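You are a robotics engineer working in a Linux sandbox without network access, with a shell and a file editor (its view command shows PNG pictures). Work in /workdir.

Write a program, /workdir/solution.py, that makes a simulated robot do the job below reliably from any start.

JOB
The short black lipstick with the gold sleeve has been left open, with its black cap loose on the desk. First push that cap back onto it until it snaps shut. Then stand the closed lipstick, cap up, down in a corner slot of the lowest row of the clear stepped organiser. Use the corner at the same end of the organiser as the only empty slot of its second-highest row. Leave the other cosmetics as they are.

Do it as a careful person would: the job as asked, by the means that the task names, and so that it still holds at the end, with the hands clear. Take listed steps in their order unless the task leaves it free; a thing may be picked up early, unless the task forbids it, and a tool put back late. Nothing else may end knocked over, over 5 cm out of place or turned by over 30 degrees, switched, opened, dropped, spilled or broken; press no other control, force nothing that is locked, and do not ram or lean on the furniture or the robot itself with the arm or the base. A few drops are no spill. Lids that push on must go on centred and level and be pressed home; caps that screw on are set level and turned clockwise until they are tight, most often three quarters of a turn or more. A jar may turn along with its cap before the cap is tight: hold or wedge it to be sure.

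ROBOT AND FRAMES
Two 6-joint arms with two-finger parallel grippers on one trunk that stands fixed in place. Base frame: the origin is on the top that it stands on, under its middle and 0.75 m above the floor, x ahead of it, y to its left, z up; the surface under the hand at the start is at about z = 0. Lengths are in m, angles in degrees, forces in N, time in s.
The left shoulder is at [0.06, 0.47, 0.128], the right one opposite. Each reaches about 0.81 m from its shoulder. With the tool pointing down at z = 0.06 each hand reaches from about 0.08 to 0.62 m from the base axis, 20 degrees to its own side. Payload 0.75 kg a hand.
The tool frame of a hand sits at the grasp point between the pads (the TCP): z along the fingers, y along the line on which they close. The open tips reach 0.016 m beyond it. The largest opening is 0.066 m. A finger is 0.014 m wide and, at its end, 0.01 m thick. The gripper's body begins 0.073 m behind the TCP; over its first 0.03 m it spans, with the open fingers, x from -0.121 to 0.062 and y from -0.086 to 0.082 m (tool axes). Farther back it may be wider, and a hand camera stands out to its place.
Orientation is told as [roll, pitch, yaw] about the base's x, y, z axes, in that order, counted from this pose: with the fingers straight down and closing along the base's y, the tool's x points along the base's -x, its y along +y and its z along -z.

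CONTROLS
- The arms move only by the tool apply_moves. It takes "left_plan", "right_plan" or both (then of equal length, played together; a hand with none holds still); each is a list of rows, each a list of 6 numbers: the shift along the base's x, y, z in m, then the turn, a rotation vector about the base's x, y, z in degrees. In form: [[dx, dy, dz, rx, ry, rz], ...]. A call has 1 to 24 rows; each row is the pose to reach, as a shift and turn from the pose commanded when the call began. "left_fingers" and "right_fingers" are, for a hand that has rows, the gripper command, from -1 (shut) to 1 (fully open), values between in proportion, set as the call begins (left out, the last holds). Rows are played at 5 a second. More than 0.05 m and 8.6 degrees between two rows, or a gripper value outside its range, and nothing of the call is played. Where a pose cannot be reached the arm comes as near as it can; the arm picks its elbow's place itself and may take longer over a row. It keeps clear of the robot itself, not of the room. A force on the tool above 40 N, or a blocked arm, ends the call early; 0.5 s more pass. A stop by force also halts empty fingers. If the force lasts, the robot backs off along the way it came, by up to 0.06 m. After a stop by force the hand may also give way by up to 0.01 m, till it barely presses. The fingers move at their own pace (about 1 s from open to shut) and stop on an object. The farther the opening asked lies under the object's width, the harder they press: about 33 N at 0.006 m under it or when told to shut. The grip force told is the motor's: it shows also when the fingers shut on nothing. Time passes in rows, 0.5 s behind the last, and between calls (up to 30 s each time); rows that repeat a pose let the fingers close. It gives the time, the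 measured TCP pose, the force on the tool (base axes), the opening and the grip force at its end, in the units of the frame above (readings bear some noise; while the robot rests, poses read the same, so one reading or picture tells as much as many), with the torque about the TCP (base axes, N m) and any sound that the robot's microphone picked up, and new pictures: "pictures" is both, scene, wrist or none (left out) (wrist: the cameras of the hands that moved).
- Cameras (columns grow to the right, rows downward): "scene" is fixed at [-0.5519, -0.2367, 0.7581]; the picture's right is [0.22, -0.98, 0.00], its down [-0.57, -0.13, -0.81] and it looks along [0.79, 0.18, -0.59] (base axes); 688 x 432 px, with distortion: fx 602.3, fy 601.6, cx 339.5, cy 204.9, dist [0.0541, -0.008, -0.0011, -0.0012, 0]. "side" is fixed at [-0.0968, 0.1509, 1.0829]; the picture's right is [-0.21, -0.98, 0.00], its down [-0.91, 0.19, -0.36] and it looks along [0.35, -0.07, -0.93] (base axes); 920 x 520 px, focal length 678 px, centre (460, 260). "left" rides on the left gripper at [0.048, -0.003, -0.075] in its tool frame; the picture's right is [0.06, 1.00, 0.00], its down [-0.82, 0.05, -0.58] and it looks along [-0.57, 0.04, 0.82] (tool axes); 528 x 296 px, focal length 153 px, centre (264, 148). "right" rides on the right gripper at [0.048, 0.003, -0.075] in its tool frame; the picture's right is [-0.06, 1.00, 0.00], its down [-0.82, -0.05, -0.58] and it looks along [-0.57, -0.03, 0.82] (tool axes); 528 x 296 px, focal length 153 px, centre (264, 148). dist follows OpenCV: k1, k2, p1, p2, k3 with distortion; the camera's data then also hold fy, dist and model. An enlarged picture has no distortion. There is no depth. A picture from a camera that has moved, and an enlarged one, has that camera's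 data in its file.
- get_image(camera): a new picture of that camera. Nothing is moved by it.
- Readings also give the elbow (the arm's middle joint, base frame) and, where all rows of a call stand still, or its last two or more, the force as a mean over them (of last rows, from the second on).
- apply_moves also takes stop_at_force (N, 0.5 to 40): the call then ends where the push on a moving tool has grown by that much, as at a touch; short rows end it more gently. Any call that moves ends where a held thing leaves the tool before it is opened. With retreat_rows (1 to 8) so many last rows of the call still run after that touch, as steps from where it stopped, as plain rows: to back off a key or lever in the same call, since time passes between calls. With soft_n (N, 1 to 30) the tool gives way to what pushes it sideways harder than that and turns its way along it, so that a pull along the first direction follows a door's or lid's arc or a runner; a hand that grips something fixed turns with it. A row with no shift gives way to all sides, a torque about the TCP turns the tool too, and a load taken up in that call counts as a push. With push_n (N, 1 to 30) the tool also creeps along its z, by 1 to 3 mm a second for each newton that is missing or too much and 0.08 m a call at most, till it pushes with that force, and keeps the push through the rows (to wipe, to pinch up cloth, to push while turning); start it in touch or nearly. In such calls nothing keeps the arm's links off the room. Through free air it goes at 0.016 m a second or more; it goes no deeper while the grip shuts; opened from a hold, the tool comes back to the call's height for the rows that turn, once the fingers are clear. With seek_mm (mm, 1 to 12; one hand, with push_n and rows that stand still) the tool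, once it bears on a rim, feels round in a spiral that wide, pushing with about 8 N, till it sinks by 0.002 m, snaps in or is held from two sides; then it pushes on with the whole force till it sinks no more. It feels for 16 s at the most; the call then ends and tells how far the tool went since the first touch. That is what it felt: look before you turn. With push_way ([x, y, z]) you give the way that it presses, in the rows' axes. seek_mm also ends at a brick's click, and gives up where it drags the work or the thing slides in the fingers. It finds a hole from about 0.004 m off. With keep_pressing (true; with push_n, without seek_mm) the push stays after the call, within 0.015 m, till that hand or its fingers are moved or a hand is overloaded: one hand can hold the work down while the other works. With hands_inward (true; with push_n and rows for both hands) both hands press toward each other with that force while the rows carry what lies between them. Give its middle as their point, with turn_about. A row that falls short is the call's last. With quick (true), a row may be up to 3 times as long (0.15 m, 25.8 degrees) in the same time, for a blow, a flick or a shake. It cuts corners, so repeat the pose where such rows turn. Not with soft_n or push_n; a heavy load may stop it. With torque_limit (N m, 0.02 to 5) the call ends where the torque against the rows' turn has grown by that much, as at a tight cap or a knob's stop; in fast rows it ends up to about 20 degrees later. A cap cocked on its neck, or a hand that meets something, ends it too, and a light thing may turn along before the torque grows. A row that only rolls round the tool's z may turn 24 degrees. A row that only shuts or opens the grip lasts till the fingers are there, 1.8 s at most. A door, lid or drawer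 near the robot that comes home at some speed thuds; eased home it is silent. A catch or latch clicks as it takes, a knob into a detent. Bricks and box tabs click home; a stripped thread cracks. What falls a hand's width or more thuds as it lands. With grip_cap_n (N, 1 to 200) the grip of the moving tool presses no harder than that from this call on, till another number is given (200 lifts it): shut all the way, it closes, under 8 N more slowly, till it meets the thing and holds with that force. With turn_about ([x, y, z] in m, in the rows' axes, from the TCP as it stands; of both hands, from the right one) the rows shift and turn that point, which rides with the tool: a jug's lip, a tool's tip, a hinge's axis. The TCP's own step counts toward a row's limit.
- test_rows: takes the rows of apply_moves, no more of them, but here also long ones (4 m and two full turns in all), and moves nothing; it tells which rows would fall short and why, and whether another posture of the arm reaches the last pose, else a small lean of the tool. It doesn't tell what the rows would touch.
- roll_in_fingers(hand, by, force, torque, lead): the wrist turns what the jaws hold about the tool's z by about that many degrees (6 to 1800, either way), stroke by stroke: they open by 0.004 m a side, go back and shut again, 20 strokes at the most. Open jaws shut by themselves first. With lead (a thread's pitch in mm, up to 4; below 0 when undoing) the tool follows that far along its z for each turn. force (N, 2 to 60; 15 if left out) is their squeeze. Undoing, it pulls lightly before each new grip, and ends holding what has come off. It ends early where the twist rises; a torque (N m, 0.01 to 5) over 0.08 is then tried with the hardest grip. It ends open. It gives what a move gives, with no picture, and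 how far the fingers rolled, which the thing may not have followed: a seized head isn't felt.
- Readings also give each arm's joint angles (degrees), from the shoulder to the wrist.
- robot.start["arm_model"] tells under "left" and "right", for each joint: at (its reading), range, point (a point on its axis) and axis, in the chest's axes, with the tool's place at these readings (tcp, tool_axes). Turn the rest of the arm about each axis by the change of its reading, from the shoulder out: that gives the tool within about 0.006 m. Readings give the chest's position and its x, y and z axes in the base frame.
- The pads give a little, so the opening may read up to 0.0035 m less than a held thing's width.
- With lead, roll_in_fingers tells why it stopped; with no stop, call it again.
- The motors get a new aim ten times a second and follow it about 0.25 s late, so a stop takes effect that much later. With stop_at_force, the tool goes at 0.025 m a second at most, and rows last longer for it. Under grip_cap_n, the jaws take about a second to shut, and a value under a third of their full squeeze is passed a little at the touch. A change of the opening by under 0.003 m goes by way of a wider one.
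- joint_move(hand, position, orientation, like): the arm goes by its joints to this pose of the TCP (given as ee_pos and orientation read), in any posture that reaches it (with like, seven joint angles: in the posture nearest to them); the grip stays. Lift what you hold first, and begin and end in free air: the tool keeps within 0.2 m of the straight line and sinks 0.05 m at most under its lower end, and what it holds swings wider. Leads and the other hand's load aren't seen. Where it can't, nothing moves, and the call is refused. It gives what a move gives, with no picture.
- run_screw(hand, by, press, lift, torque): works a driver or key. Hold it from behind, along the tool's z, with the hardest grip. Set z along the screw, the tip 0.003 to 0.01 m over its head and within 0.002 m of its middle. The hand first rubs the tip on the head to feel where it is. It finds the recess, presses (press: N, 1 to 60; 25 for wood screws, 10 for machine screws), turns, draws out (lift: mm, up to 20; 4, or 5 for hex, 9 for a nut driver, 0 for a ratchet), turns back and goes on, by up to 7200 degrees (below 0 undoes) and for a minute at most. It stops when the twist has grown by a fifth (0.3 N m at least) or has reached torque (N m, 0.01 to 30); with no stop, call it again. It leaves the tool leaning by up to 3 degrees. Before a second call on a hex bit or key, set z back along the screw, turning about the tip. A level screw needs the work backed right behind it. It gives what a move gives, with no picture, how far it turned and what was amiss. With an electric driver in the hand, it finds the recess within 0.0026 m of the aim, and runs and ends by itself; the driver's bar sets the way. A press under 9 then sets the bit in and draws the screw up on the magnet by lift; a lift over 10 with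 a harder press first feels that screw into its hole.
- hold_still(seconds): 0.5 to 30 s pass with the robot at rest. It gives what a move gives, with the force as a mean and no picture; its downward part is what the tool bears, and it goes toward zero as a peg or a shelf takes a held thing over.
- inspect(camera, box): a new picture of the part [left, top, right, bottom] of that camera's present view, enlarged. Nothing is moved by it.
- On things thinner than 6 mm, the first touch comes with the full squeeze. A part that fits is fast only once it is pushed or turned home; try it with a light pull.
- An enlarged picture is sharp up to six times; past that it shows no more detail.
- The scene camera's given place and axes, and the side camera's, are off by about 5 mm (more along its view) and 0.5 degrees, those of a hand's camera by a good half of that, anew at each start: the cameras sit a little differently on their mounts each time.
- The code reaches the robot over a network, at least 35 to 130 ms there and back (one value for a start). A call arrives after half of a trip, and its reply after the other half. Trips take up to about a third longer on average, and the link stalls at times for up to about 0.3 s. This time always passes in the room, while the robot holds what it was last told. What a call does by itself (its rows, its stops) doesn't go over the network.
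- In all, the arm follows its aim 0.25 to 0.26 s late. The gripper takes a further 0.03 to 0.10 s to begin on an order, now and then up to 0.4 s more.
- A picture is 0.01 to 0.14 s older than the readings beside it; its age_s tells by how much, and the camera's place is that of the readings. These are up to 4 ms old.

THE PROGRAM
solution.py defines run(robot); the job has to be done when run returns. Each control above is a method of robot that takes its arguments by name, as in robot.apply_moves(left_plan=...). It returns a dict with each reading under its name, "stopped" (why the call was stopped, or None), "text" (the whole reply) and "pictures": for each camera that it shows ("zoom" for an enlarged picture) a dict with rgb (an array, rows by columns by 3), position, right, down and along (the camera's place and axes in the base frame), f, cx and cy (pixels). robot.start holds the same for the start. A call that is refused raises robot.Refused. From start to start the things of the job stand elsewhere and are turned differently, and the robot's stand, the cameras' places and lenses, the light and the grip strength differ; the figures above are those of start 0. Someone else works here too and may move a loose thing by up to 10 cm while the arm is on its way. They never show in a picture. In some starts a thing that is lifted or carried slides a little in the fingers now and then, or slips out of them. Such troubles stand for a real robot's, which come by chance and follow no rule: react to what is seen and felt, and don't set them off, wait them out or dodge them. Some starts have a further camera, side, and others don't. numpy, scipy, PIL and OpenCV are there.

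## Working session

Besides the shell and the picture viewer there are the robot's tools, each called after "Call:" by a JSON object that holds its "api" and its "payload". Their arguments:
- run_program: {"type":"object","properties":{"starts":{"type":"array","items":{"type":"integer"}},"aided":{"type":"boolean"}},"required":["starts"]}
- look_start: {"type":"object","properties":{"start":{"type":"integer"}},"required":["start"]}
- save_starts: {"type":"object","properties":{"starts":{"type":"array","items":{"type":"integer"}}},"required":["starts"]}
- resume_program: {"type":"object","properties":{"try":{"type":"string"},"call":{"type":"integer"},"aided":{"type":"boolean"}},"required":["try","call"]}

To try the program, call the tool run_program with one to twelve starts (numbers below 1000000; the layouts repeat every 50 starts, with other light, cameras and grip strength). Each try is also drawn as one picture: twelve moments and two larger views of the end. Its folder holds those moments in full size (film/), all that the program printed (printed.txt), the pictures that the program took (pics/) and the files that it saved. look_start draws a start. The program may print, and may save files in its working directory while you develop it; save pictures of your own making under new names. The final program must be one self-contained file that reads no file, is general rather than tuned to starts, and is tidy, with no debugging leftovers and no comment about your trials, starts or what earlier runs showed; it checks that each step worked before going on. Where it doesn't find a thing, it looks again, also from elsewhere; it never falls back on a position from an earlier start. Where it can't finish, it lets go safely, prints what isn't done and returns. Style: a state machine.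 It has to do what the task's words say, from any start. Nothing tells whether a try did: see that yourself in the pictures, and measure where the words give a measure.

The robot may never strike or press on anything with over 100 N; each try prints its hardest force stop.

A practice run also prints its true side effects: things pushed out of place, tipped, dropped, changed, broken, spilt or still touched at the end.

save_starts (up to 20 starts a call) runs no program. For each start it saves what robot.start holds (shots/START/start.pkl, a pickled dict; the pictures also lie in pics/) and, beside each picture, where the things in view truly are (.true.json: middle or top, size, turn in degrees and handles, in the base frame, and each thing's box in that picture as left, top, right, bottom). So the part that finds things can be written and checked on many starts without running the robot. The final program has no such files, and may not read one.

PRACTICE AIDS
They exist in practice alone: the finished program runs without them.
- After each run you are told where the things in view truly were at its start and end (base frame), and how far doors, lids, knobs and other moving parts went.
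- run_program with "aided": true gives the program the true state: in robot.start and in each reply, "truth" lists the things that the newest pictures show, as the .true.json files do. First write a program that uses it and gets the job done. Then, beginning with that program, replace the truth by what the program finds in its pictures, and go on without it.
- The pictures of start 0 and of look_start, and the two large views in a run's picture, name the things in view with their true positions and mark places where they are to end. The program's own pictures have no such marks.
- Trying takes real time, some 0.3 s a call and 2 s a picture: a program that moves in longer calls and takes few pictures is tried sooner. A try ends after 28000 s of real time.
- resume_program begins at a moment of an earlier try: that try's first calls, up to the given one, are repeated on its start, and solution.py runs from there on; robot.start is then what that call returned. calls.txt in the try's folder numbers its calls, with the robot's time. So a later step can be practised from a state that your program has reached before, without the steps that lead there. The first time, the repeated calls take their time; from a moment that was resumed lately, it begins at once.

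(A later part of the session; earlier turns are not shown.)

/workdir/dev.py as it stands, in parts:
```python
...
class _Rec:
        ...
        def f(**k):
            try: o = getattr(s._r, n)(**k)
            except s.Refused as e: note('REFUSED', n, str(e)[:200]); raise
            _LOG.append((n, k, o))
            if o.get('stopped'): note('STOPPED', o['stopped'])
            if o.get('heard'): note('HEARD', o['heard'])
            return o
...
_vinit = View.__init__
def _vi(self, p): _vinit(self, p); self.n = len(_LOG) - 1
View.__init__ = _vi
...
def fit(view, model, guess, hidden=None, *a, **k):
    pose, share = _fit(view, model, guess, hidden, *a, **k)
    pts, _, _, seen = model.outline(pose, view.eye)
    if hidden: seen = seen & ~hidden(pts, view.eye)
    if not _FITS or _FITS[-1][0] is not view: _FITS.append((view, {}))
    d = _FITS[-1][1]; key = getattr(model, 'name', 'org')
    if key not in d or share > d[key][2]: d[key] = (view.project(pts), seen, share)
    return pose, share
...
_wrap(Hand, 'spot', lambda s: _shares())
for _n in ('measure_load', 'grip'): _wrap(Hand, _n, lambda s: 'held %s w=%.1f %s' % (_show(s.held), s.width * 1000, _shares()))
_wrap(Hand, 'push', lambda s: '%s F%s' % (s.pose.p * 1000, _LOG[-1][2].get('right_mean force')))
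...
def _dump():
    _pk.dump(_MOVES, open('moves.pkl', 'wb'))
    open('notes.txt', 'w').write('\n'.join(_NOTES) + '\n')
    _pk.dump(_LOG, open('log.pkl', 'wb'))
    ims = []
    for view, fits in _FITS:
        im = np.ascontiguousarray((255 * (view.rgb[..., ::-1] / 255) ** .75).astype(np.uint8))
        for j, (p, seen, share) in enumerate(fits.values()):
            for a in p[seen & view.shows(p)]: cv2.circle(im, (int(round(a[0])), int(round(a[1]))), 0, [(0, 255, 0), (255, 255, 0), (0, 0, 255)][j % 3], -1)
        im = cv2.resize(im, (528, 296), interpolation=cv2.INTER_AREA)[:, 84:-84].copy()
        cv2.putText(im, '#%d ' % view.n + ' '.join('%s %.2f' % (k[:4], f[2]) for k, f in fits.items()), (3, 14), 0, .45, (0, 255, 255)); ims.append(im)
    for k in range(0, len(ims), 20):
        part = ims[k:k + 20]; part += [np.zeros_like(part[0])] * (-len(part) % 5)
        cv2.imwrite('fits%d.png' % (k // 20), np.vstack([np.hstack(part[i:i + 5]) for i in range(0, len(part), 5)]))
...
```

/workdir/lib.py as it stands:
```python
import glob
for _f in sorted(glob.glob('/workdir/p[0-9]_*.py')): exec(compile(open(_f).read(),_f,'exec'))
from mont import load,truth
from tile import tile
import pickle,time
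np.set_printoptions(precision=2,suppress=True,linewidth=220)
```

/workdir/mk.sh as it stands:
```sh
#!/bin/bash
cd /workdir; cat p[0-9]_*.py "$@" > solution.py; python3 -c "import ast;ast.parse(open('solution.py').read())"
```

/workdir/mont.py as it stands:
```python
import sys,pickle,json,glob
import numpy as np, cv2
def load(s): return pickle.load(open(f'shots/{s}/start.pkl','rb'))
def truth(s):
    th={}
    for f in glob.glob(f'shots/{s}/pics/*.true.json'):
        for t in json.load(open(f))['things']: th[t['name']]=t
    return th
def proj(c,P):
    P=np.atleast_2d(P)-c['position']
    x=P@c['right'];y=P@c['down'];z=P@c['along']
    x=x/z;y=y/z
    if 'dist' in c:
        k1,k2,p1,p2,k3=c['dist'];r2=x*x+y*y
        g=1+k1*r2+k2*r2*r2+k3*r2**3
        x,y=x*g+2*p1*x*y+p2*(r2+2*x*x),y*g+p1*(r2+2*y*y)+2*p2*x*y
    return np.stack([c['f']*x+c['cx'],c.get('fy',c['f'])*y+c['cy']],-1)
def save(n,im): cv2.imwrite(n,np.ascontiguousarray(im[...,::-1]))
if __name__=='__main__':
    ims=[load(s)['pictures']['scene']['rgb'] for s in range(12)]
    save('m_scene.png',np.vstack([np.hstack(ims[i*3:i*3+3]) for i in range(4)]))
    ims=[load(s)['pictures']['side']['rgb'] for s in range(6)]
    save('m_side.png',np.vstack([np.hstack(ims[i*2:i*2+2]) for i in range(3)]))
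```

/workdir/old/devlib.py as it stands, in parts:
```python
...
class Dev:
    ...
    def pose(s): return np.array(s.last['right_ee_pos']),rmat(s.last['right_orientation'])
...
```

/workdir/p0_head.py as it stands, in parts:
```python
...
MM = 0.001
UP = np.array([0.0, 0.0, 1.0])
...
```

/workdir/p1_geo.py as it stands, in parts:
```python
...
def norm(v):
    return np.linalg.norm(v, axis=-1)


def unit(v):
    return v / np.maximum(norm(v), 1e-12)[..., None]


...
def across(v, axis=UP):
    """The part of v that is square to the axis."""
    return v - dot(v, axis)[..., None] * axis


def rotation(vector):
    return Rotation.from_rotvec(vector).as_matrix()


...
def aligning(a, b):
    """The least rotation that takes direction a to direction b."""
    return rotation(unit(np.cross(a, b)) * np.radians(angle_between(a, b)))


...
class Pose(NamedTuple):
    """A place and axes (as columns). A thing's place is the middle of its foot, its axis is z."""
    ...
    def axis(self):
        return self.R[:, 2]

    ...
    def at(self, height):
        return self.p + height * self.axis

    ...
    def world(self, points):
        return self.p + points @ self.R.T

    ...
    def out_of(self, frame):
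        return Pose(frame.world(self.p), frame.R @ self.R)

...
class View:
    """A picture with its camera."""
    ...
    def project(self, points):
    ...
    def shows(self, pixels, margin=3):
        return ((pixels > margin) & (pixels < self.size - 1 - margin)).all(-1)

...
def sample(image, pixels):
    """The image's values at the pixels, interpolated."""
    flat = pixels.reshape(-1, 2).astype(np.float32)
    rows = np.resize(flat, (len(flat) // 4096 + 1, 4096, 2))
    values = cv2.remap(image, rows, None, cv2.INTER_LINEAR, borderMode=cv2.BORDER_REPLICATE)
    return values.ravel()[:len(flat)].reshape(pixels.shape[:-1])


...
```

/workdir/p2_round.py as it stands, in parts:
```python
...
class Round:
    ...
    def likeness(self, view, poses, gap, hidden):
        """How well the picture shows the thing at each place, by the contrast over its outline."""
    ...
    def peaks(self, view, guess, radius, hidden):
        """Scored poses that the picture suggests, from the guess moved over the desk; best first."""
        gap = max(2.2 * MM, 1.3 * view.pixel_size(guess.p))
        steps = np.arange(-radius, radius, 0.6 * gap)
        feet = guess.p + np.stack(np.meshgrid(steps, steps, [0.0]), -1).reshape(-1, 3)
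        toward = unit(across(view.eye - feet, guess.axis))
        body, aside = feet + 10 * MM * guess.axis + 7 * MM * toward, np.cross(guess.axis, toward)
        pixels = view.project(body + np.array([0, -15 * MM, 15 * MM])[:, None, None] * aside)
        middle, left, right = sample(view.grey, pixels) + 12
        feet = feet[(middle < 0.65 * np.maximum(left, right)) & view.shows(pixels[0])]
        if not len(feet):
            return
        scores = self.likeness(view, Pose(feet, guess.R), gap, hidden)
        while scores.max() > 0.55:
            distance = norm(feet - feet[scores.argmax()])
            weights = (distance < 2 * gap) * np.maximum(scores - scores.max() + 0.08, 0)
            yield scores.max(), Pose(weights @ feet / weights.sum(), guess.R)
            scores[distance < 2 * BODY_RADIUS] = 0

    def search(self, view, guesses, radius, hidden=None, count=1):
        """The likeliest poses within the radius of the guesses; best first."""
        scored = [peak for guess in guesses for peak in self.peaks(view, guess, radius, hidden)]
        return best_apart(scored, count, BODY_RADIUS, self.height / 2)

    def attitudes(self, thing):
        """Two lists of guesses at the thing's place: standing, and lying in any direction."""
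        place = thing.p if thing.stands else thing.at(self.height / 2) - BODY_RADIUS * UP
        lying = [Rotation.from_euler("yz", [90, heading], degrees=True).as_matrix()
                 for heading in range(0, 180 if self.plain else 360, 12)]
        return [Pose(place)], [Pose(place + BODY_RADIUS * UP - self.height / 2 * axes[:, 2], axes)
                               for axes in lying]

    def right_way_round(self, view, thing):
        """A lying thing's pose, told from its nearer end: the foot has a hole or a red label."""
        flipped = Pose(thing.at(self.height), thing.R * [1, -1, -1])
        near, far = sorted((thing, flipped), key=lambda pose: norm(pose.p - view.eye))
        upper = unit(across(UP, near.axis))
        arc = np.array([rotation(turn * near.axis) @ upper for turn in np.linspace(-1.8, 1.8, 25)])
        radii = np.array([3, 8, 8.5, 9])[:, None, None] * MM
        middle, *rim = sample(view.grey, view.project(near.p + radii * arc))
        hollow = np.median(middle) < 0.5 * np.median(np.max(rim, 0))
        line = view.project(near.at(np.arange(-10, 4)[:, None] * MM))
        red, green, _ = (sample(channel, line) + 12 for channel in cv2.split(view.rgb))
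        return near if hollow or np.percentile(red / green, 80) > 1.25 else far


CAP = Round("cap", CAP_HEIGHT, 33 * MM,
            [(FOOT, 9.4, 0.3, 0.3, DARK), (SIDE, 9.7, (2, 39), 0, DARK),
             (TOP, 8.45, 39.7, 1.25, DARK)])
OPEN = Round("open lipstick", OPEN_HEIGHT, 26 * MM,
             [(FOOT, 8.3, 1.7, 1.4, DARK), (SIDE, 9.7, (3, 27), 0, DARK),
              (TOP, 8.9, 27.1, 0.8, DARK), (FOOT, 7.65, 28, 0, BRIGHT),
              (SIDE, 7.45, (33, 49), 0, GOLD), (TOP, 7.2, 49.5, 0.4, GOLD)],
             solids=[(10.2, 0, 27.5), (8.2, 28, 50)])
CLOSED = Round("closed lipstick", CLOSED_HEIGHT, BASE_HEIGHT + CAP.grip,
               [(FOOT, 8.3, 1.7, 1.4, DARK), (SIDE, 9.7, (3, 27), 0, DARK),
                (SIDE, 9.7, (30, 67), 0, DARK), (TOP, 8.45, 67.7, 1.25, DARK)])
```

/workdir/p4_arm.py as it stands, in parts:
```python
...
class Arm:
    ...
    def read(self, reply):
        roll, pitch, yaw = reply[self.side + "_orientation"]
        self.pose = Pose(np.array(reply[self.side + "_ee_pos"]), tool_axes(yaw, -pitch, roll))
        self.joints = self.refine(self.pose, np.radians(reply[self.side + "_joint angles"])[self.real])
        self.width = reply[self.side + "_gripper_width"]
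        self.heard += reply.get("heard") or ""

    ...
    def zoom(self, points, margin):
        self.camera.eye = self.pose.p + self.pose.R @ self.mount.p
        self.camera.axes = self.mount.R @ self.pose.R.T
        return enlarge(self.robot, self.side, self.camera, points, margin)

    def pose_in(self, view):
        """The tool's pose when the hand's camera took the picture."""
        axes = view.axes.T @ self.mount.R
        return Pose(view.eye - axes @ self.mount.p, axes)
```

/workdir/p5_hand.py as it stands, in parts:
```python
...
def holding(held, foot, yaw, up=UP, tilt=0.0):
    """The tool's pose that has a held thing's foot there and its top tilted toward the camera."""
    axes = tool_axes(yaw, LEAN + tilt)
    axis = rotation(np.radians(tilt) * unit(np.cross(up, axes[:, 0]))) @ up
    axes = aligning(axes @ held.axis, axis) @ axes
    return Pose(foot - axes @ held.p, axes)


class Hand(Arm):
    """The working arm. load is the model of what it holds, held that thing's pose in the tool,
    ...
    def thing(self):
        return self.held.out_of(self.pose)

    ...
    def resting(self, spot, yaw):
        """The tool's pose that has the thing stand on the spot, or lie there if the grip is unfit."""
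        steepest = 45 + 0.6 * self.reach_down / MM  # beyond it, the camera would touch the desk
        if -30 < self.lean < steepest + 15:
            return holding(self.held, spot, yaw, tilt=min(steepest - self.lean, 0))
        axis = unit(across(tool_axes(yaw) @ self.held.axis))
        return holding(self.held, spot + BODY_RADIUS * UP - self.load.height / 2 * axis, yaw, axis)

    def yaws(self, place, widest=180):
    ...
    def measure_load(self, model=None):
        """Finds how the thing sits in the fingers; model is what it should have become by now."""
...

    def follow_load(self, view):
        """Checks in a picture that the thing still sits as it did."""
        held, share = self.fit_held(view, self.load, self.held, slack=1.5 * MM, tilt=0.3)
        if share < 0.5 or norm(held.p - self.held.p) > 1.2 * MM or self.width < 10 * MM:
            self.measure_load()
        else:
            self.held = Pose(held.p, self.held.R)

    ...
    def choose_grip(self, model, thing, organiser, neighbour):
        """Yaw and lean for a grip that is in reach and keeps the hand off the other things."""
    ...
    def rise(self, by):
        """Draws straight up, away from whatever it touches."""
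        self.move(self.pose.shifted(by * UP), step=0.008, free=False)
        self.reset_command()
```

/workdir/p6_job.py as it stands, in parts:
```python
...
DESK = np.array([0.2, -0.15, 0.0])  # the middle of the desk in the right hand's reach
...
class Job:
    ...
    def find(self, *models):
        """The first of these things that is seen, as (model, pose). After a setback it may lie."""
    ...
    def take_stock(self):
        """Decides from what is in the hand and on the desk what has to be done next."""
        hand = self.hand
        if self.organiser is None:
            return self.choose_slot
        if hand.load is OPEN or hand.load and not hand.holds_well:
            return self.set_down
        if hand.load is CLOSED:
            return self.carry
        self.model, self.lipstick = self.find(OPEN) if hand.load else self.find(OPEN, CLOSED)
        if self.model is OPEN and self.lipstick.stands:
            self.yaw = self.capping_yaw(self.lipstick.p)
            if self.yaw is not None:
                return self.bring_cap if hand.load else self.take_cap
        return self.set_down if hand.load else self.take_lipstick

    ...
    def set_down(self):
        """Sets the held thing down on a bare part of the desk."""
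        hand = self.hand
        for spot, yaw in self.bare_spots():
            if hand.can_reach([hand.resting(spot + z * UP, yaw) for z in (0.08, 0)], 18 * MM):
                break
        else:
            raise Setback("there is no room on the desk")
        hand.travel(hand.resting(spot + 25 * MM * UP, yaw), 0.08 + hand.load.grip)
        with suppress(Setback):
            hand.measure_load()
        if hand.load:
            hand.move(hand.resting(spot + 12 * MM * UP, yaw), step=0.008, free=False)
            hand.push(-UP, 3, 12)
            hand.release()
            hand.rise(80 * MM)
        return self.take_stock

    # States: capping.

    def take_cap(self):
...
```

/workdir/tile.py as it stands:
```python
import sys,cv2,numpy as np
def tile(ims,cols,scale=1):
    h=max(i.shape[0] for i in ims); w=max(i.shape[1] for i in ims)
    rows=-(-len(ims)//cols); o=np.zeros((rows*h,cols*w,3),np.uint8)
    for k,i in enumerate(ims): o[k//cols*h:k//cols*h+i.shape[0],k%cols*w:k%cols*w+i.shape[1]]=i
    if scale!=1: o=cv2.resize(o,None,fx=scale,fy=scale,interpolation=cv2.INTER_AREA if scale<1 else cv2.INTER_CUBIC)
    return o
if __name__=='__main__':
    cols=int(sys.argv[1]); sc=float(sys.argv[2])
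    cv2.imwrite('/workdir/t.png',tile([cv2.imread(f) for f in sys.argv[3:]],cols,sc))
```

```bash
cd /workdir && cat > m1.py <<'E'
from lib import *
import resource,json
from PIL import Image
def pic(p):
    d=json.load(open(p+'.json')); d['rgb']=np.array(Image.open(p+'.png').convert('RGB')); return d
mem=lambda: resource.getrusage(resource.RUSAGE_SELF).ru_maxrss//1024
v=View(pic('runs/033_start187/pics/259_scene')); print('base',mem())
for lying in (0,1):
  for m in (OPEN,CLOSED):
    t=time.time(); g=m.search(v,m.attitudes(Pose(DESK))[lying],0.3,count=8)
    print(lying,m.name,'%.1fs'%(time.time()-t),mem(),'MB',[np.round(p.p*1000) for p in g])
E
python3 m1.py
```

```text
base 90
0 open lipstick 1.7s 320 MB [array([ 492., -184.,    0.]), array([ 491., -154.,    0.])]
0 closed lipstick 0.7s 320 MB [array([ 472., -153.,    0.]), array([ 496., -150.,    0.]), array([ 455., -183.,    0.]), array([ 488., -180.,    0.]), array([ 318., -255.,    0.]), array([15., 30.,  0.])]
1 open lipstick 44.2s 370 MB [array([ 385., -251.,   10.]), array([ 372., -329.,   10.]), array([ 368., -314.,   10.]), array([ 282., -162.,   10.]), array([  15., -229.,   10.]), array([ 507., -148.,   10.])]
1 closed lipstick 11.7s 370 MB [array([  14., -230.,   10.]), array([ 465., -151.,   10.]), array([ 14., -27.,  10.]), array([ 493., -211.,   10.]), array([ -82., -426.,   10.])]
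```

```bash
cd /workdir && python3 - <<'E'
import pickle,cv2,numpy as np
from tile import tile
ims=[]
for d,idx in (('033_start185',(324,599,1152,1154,1158,1165)),('032_start184',(109,112,114,118)),('032_start183',(66,69,73,77)),('029_start162',None),('029_start165',None)):
    L=pickle.load(open(f'runs/{d}/log.pkl','rb'))
    if idx is None:
        import re
        t=open(f'runs/{d}/notes.txt').read(); idx=[int(x) for x in re.findall(r'#(\d+) t=\d+ spot',t)[:3]]
    for i in idx:
        p=L[i][2]['pictures']['zoom']; im=(255*(np.asarray(p['rgb'])[...,::-1]/255.)**.5).astype(np.uint8)[:,114:-114].copy()
        cv2.putText(im,'%s #%d'%(d[-3:],i),(4,16),0,.5,(0,255,255)); ims.append(im)
cv2.imwrite('t.png',tile(ims,5))
E
```

```text
(no output)
```

View /workdir/t.png

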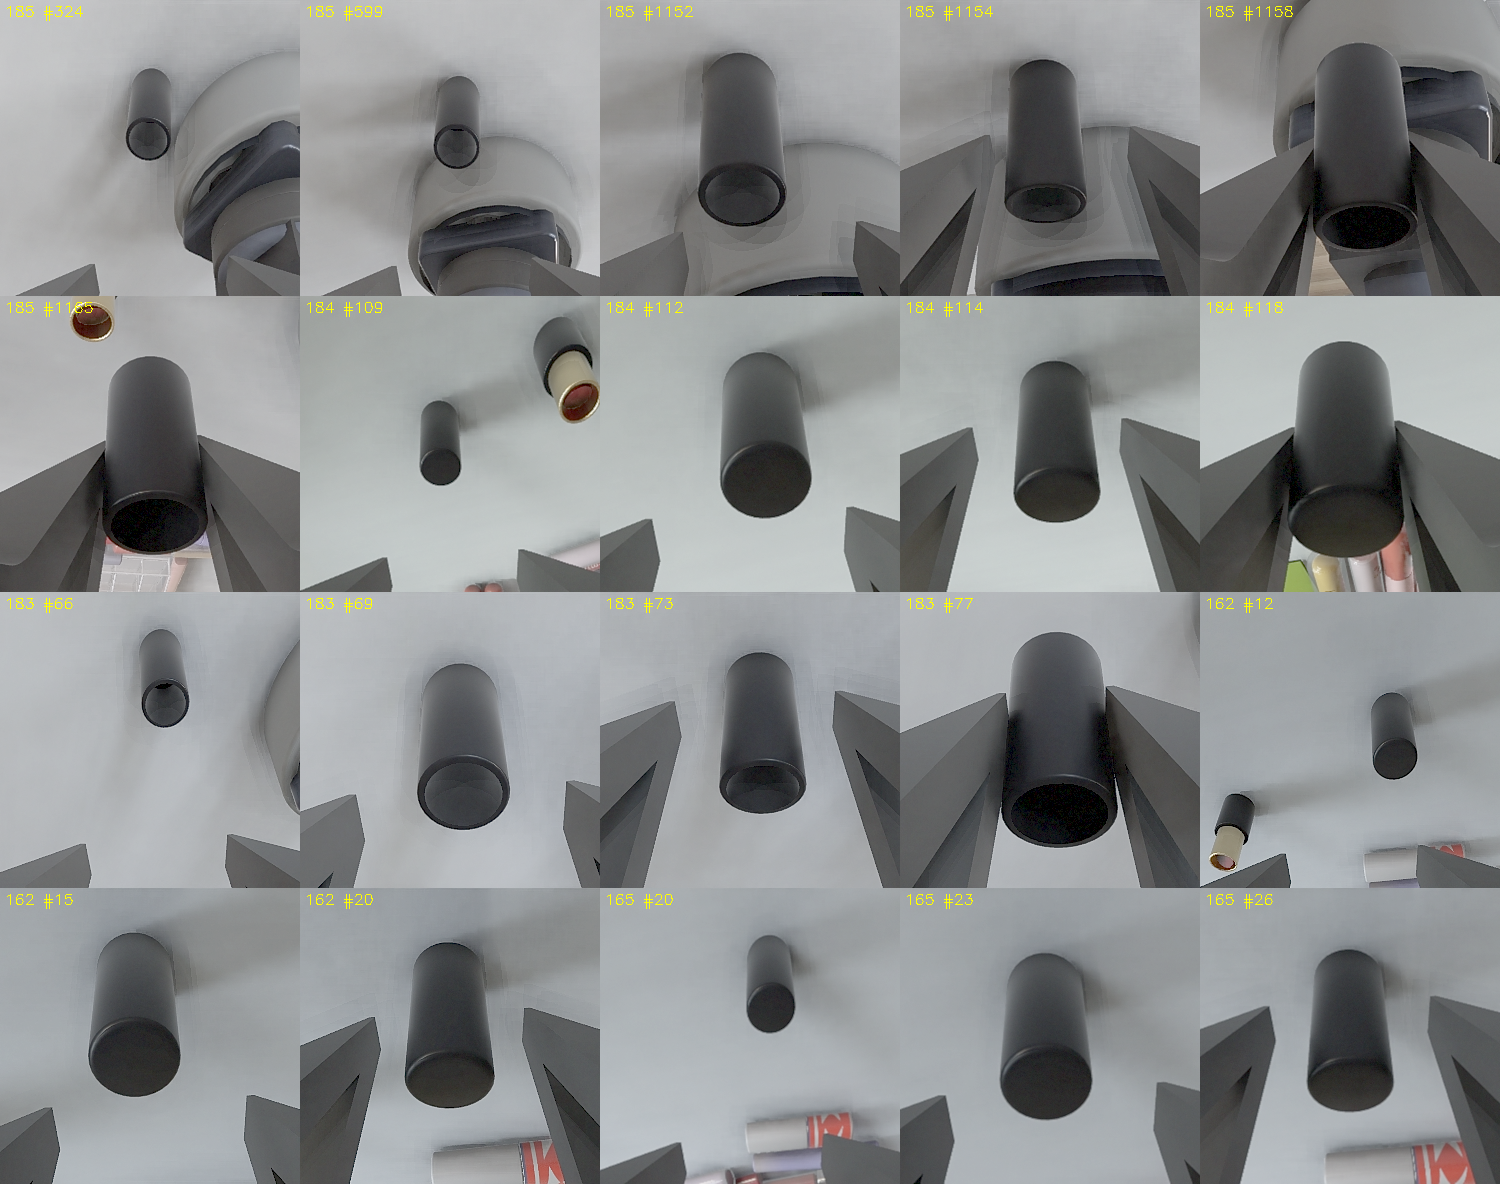

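```bash
cd /workdir && cat > u1.py <<'E'
from lib import *
import re,glob
class R: pass
out=[]
for d in sorted(glob.glob('runs/02[5-9]_start*')+glob.glob('runs/03*_start*')):
    try: t=open(d+'/notes.txt').read(); L=pickle.load(open(d+'/log.pkl','rb'))
    except Exception: continue
    r=R(); r.start=L[0][2]; h=Hand(r,'right'); res=[]
    for m in re.finditer(r'#(\d+) t=\d+ measure_load -> None held P\[([^\]]*)\] ax\[([^\]]*)\] w=\S+ cap=',t):
        i=int(m[1]); p=np.array(m[2].split(),float)*MM; a=np.radians(np.array(m[3].split(),float))
        if abs(a[0])>.55 or L[i][0]!='inspect': continue
        ax=np.r_[a,-np.sqrt(1-a@a)]; held=Pose(p,aligning(UP,ax))
        v=View(L[i][2]['pictures']['zoom']); th=held.out_of(h.pose_in(v))
        top=th.at(CAP.height); side=unit(across(v.eye-top,th.axis))
        arc=np.array([rotation(k*th.axis)@side for k in np.linspace(-1.8,1.8,25)])
        mid,*rim=sample(v.grey,v.project(top+np.array([3,8,8.5,9])[:,None,None]*MM*arc))
        res.append('%.2f(%d)'%((np.median(mid)+1)/(np.median(np.max(rim,0))+1),np.median(mid)))
        if len(res)==2: break
    out.append(d[5:8]+'_'+d.split('start')[1]+':'+','.join(res))
print('  '.join(out))
E
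python3 u1.py
```

```text
025_13:1.63(5),1.37(7)  025_29:1.69(10),1.63(9)  025_31:1.04(5),1.20(8)  025_39:1.29(6),1.52(6)  025_57:1.01(2),1.77(9)  025_62:1.49(6),1.46(8)  025_74:1.92(13),1.54(13)  025_79:1.56(4),1.93(8)  026_107:0.73(2),1.36(14)  026_29:2.05(9),1.62(9)  026_57:0.92(2),1.47(8)  026_63:1.25(6),1.40(7)  026_74:1.97(14),1.42(13)  026_79:1.66(5),1.66(6)  027_124:1.56(8),1.63(9)  027_150:1.73(5),1.36(5)  027_151:1.55(8),1.13(7)  027_152:1.53(9),1.41(8)  027_153:  027_154:1.50(5),1.55(7)  027_155:1.48(5),1.45(5)  027_156:1.69(8),1.50(8)  027_158:1.49(11),1.44(10)  027_159:1.76(14),1.56(14)  027_160:1.80(8),1.97(8)  027_161:1.37(8),1.11(6)  028_103:1.52(5),1.28(3)  028_124:1.57(8),1.54(6)  028_153:1.02(9),1.75(19)  028_203:1.09(2),1.45(6)  029_162:1.70(7),1.33(6)  029_163:1.83(12),1.63(12)  029_164:1.69(11),1.46(9)  029_165:1.69(8),1.68(9)  029_166:1.32(6),1.33(4)  029_167:1.69(7),1.27(7)  029_168:1.91(9),1.86(7)  029_169:1.50(9),1.57(9)  029_170:1.55(10),1.24(12)  029_171:1.50(8),1.06(5)  029_172:1.35(7),1.39(7)  029_173:1.27(9),0.99(5)  030_174:  030_175:1.42(9)  030_176:1.60(10),1.34(8)  030_177:1.27(3),1.33(4)  030_178:  030_179:1.60(13),1.68(11)  031_175:1.54(10),1.14(7)  031_178:1.78(8),1.61(9)  031_179:  032_179:1.50(10),1.72(11)  032_180:1.53(9),1.17(10)  032_181:1.18(3),0.96(2)  032_182:1.58(16),1.67(12)  032_183:0.16(0),0.10(0)  032_184:1.68(9),1.38(7)  033_179:1.47(9),1.70(11)  033_180:1.57(10),1.13(11)  033_184:1.62(6),1.35(6)  033_185:0.18(0),0.25(0)  033_186:1.64(7),1.51(9)
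```

```bash
cd /workdir && python3 - <<'E'
def sub(f,a,b,n=1):
    t=open(f).read(); assert t.count(a)>=1,(f,a); open(f,'w').write(t.replace(a,b) if n==0 else t.replace(a,b,n))
sub('p2_round.py','''        scores = self.likeness(view, Pose(feet, guess.R), gap, hidden)
''','''        scores = np.hstack([self.likeness(view, Pose(batch, guess.R), gap, hidden)
                            for batch in np.array_split(feet, len(feet) // 1500 + 1)])
''')
t=open('p2_round.py').read()
a=t.index('    def right_way_round'); b=t.index('\n\nCAP = Round')
t=t[:a]+'''    def flipped(self, thing):
        return Pose(thing.at(self.height), thing.R * [1, -1, -1])

    def right_way_round(self, view, thing):
        """A lying thing's pose, told from its nearer end: the foot has a hole or a red label."""
        near, far = sorted((thing, self.flipped(thing)), key=lambda pose: norm(pose.p - view.eye))
        line = view.project(near.at(np.arange(-10, 4)[:, None] * MM))
        red, green, _ = (sample(channel, line) + 12 for channel in cv2.split(view.rgb))
        return near if shows_hole(view, near) or np.percentile(red / green, 80) > 1.25 else far


def shows_hole(view, thing):
    """Whether the thing's foot faces the camera and is much darker within its rim than on it."""
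    toward = view.eye - thing.p
    arc = [rotation(turn * thing.axis) @ unit(across(toward, thing.axis))
           for turn in np.linspace(-1.8, 1.8, 25)]
    radii = np.array([3, 8, 8.5, 9])[:, None, None] * MM
    middle, *rim = sample(view.grey, view.project(thing.p + radii * arc))
    return toward @ thing.axis < 0 and np.median(middle) < 0.5 * np.median(np.max(rim, 0))
'''+t[b:]
open('p2_round.py','w').write(t)
sub('p5_hand.py','''            return holding(self.held, spot, yaw, tilt=min(steepest - self.lean, 0))
''','''            return holding(self.held, spot, yaw, tilt=min(steepest - self.lean, 0))
        if abs(self.lean) > 140:  # upside down: on its edge, it tips over when let go
            return holding(self.load.flipped(self.held), spot + 7 * MM * UP, yaw, tilt=42)
''')
sub('p5_hand.py','''    def follow_load(self, view):''','''    def check_way_up(self):
        """Notices if the held cap has its opening at the top, as it may after a fall."""
        turned = self.load.flipped(self.held)
        view = self.zoom([self.pose.world(turned.p)], 20 * MM)
        if shows_hole(view, turned.out_of(self.pose_in(view))):
            self.held = turned

    def follow_load(self, view):''')
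sub('p6_job.py','''        hand.rise(80 * MM)
        hand.measure_load()
        return self.take_stock''','''        hand.rise(80 * MM)
        hand.measure_load()
        if self.setbacks:
            hand.check_way_up()
        return self.take_stock''')
E
python3 m1.py; cat l5.py | head -40
```

```text
base 90
0 open lipstick 1.2s 165 MB [array([ 492., -184.,    0.]), array([ 491., -154.,    0.])]
0 closed lipstick 0.6s 167 MB [array([ 472., -153.,    0.]), array([ 496., -150.,    0.]), array([ 455., -183.,    0.]), array([ 488., -180.,    0.]), array([ 318., -255.,    0.]), array([15., 30.,  0.])]
1 open lipstick 35.4s 172 MB [array([ 385., -251.,   10.]), array([ 372., -329.,   10.]), array([ 368., -314.,   10.]), array([ 282., -162.,   10.]), array([  15., -229.,   10.]), array([ 507., -148.,   10.])]
1 closed lipstick 7.6s 173 MB [array([  14., -230.,   10.]), array([ 465., -151.,   10.]), array([ 14., -27.,  10.]), array([ 493., -211.,   10.])]
from lib import *
import cProfile,pstats
L=pickle.load(open('runs/031_start175/log.pkl','rb'))
v=View(L[170][2]['pictures']['scene'])
cProfile.run('r=CLOSED.search(v,CLOSED.attitudes(Pose(DESK))[1],0.3,count=4)','/tmp/p')
pstats.Stats('/tmp/p').sort_stats('cumtime').print_stats(12)
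```

```bash
cd /workdir && df -h . | tail -1 && python3 - <<'E'
def sub(f,a,b,n=1):
    t=open(f).read(); assert t.count(a)>=1,(f,a); open(f,'w').write(t.replace(a,b) if n==0 else t.replace(a,b,n))
sub('p6_job.py','''        self.model, self.lipstick = self.find(OPEN) if hand.load else self.find(OPEN, CLOSED)
''','''        models = (CLOSED, OPEN) if self.snapped else (OPEN, CLOSED)
        self.model, self.lipstick = self.find(OPEN) if hand.load else self.find(*models)
''')
sub('dev.py',"def _vi(self, p): _vinit(self, p); self.n = len(_LOG) - 1","def _vi(self, p): _vinit(self, p); self.light = (len(_LOG) - 1, p['rgb'])")
sub('dev.py',"if not _FITS or _FITS[-1][0] is not view: _FITS.append((view, {}))","if not _FITS or _FITS[-1][0] is not view.light: _FITS.append((view.light, {}))")
sub('dev.py',"d[key] = (view.project(pts), seen, share)","d[key] = (view.project(pts), seen & view.shows(view.project(pts)), share)")
sub('dev.py',"(view.rgb[..., ::-1] / 255)","(np.asarray(view[1])[..., ::-1] / 255)")
sub('dev.py',"p[seen & view.shows(p)]","p[seen]")
sub('dev.py',"% view.n +","% view[0] +")
sub('dev.py',"for _n in ('measure_load', 'grip')","for _n in ('measure_load', 'grip', 'check_way_up')")
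E
cat > u2.py <<'E'
from lib import *
import re,glob
class R: pass
# which-way-round on all lying first looks, new test against logged answers
for d in sorted(glob.glob('runs/03[1-3]_start*')):
    try: t=open(d+'/notes.txt').read(); L=pickle.load(open(d+'/log.pkl','rb'))
    except Exception: continue
    res=[]
    for m in re.finditer(r'find -> (cap|closed lipstick) P.*\n(?:.*choose_grip.*\n)#(\d+) t=\d+ spot -> P\[([^\]]*)\] ax\[([^\]]*)\]',t):
        i=int(m[2]); p=np.array(m[3].split(),float)*MM; a=np.radians(np.array(m[4].split(),float))
        if a@a<.8: continue
        M=CAP if m[1]=='cap' else CLOSED
        v=View(L[i][2]['pictures']['zoom']); th=Pose(p,aligning(UP,unit(np.r_[a,0])))
        th,s=fit(v,M,th,slack=2*MM); r=M.right_way_round(v,th)
        res.append('%s%d:%s'%(m[1][:2],i,'same' if r.axis@th.axis>0 else 'FLIP'))
    print(d,res)
E
python3 u2.py
```

```text
/dev/vda        252G  9.0G   73G  12% /
runs/031_start175 ['ca38:same']
runs/031_start178 ['ca53:same']
runs/031_start179 ['ca41:same', 'ca83:same', 'ca95:same', 'ca108:same', 'ca120:same', 'ca132:same']
runs/032_start179 ['ca61:same', 'ca122:same']
runs/032_start180 ['ca45:same', 'ca73:same']
runs/032_start181 ['ca49:same']
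runs/032_start182 []
runs/032_start183 []
runs/032_start184 ['ca53:same', 'ca71:same']
runs/033_start179 ['ca38:same']
runs/033_start180 ['ca49:same', 'ca80:same']
runs/033_start184 ['ca74:same']
runs/033_start185 ['ca1224:same', 'ca1251:same', 'ca1392:same', 'ca1630:same', 'ca1760:same', 'ca1881:same']
runs/033_start186 ['ca49:same']
```

```bash
cd /workdir && ./mk.sh dev.py && python3 -c "import ast;ast.parse(open('solution.py').read())"
```

```text
(no output)
```

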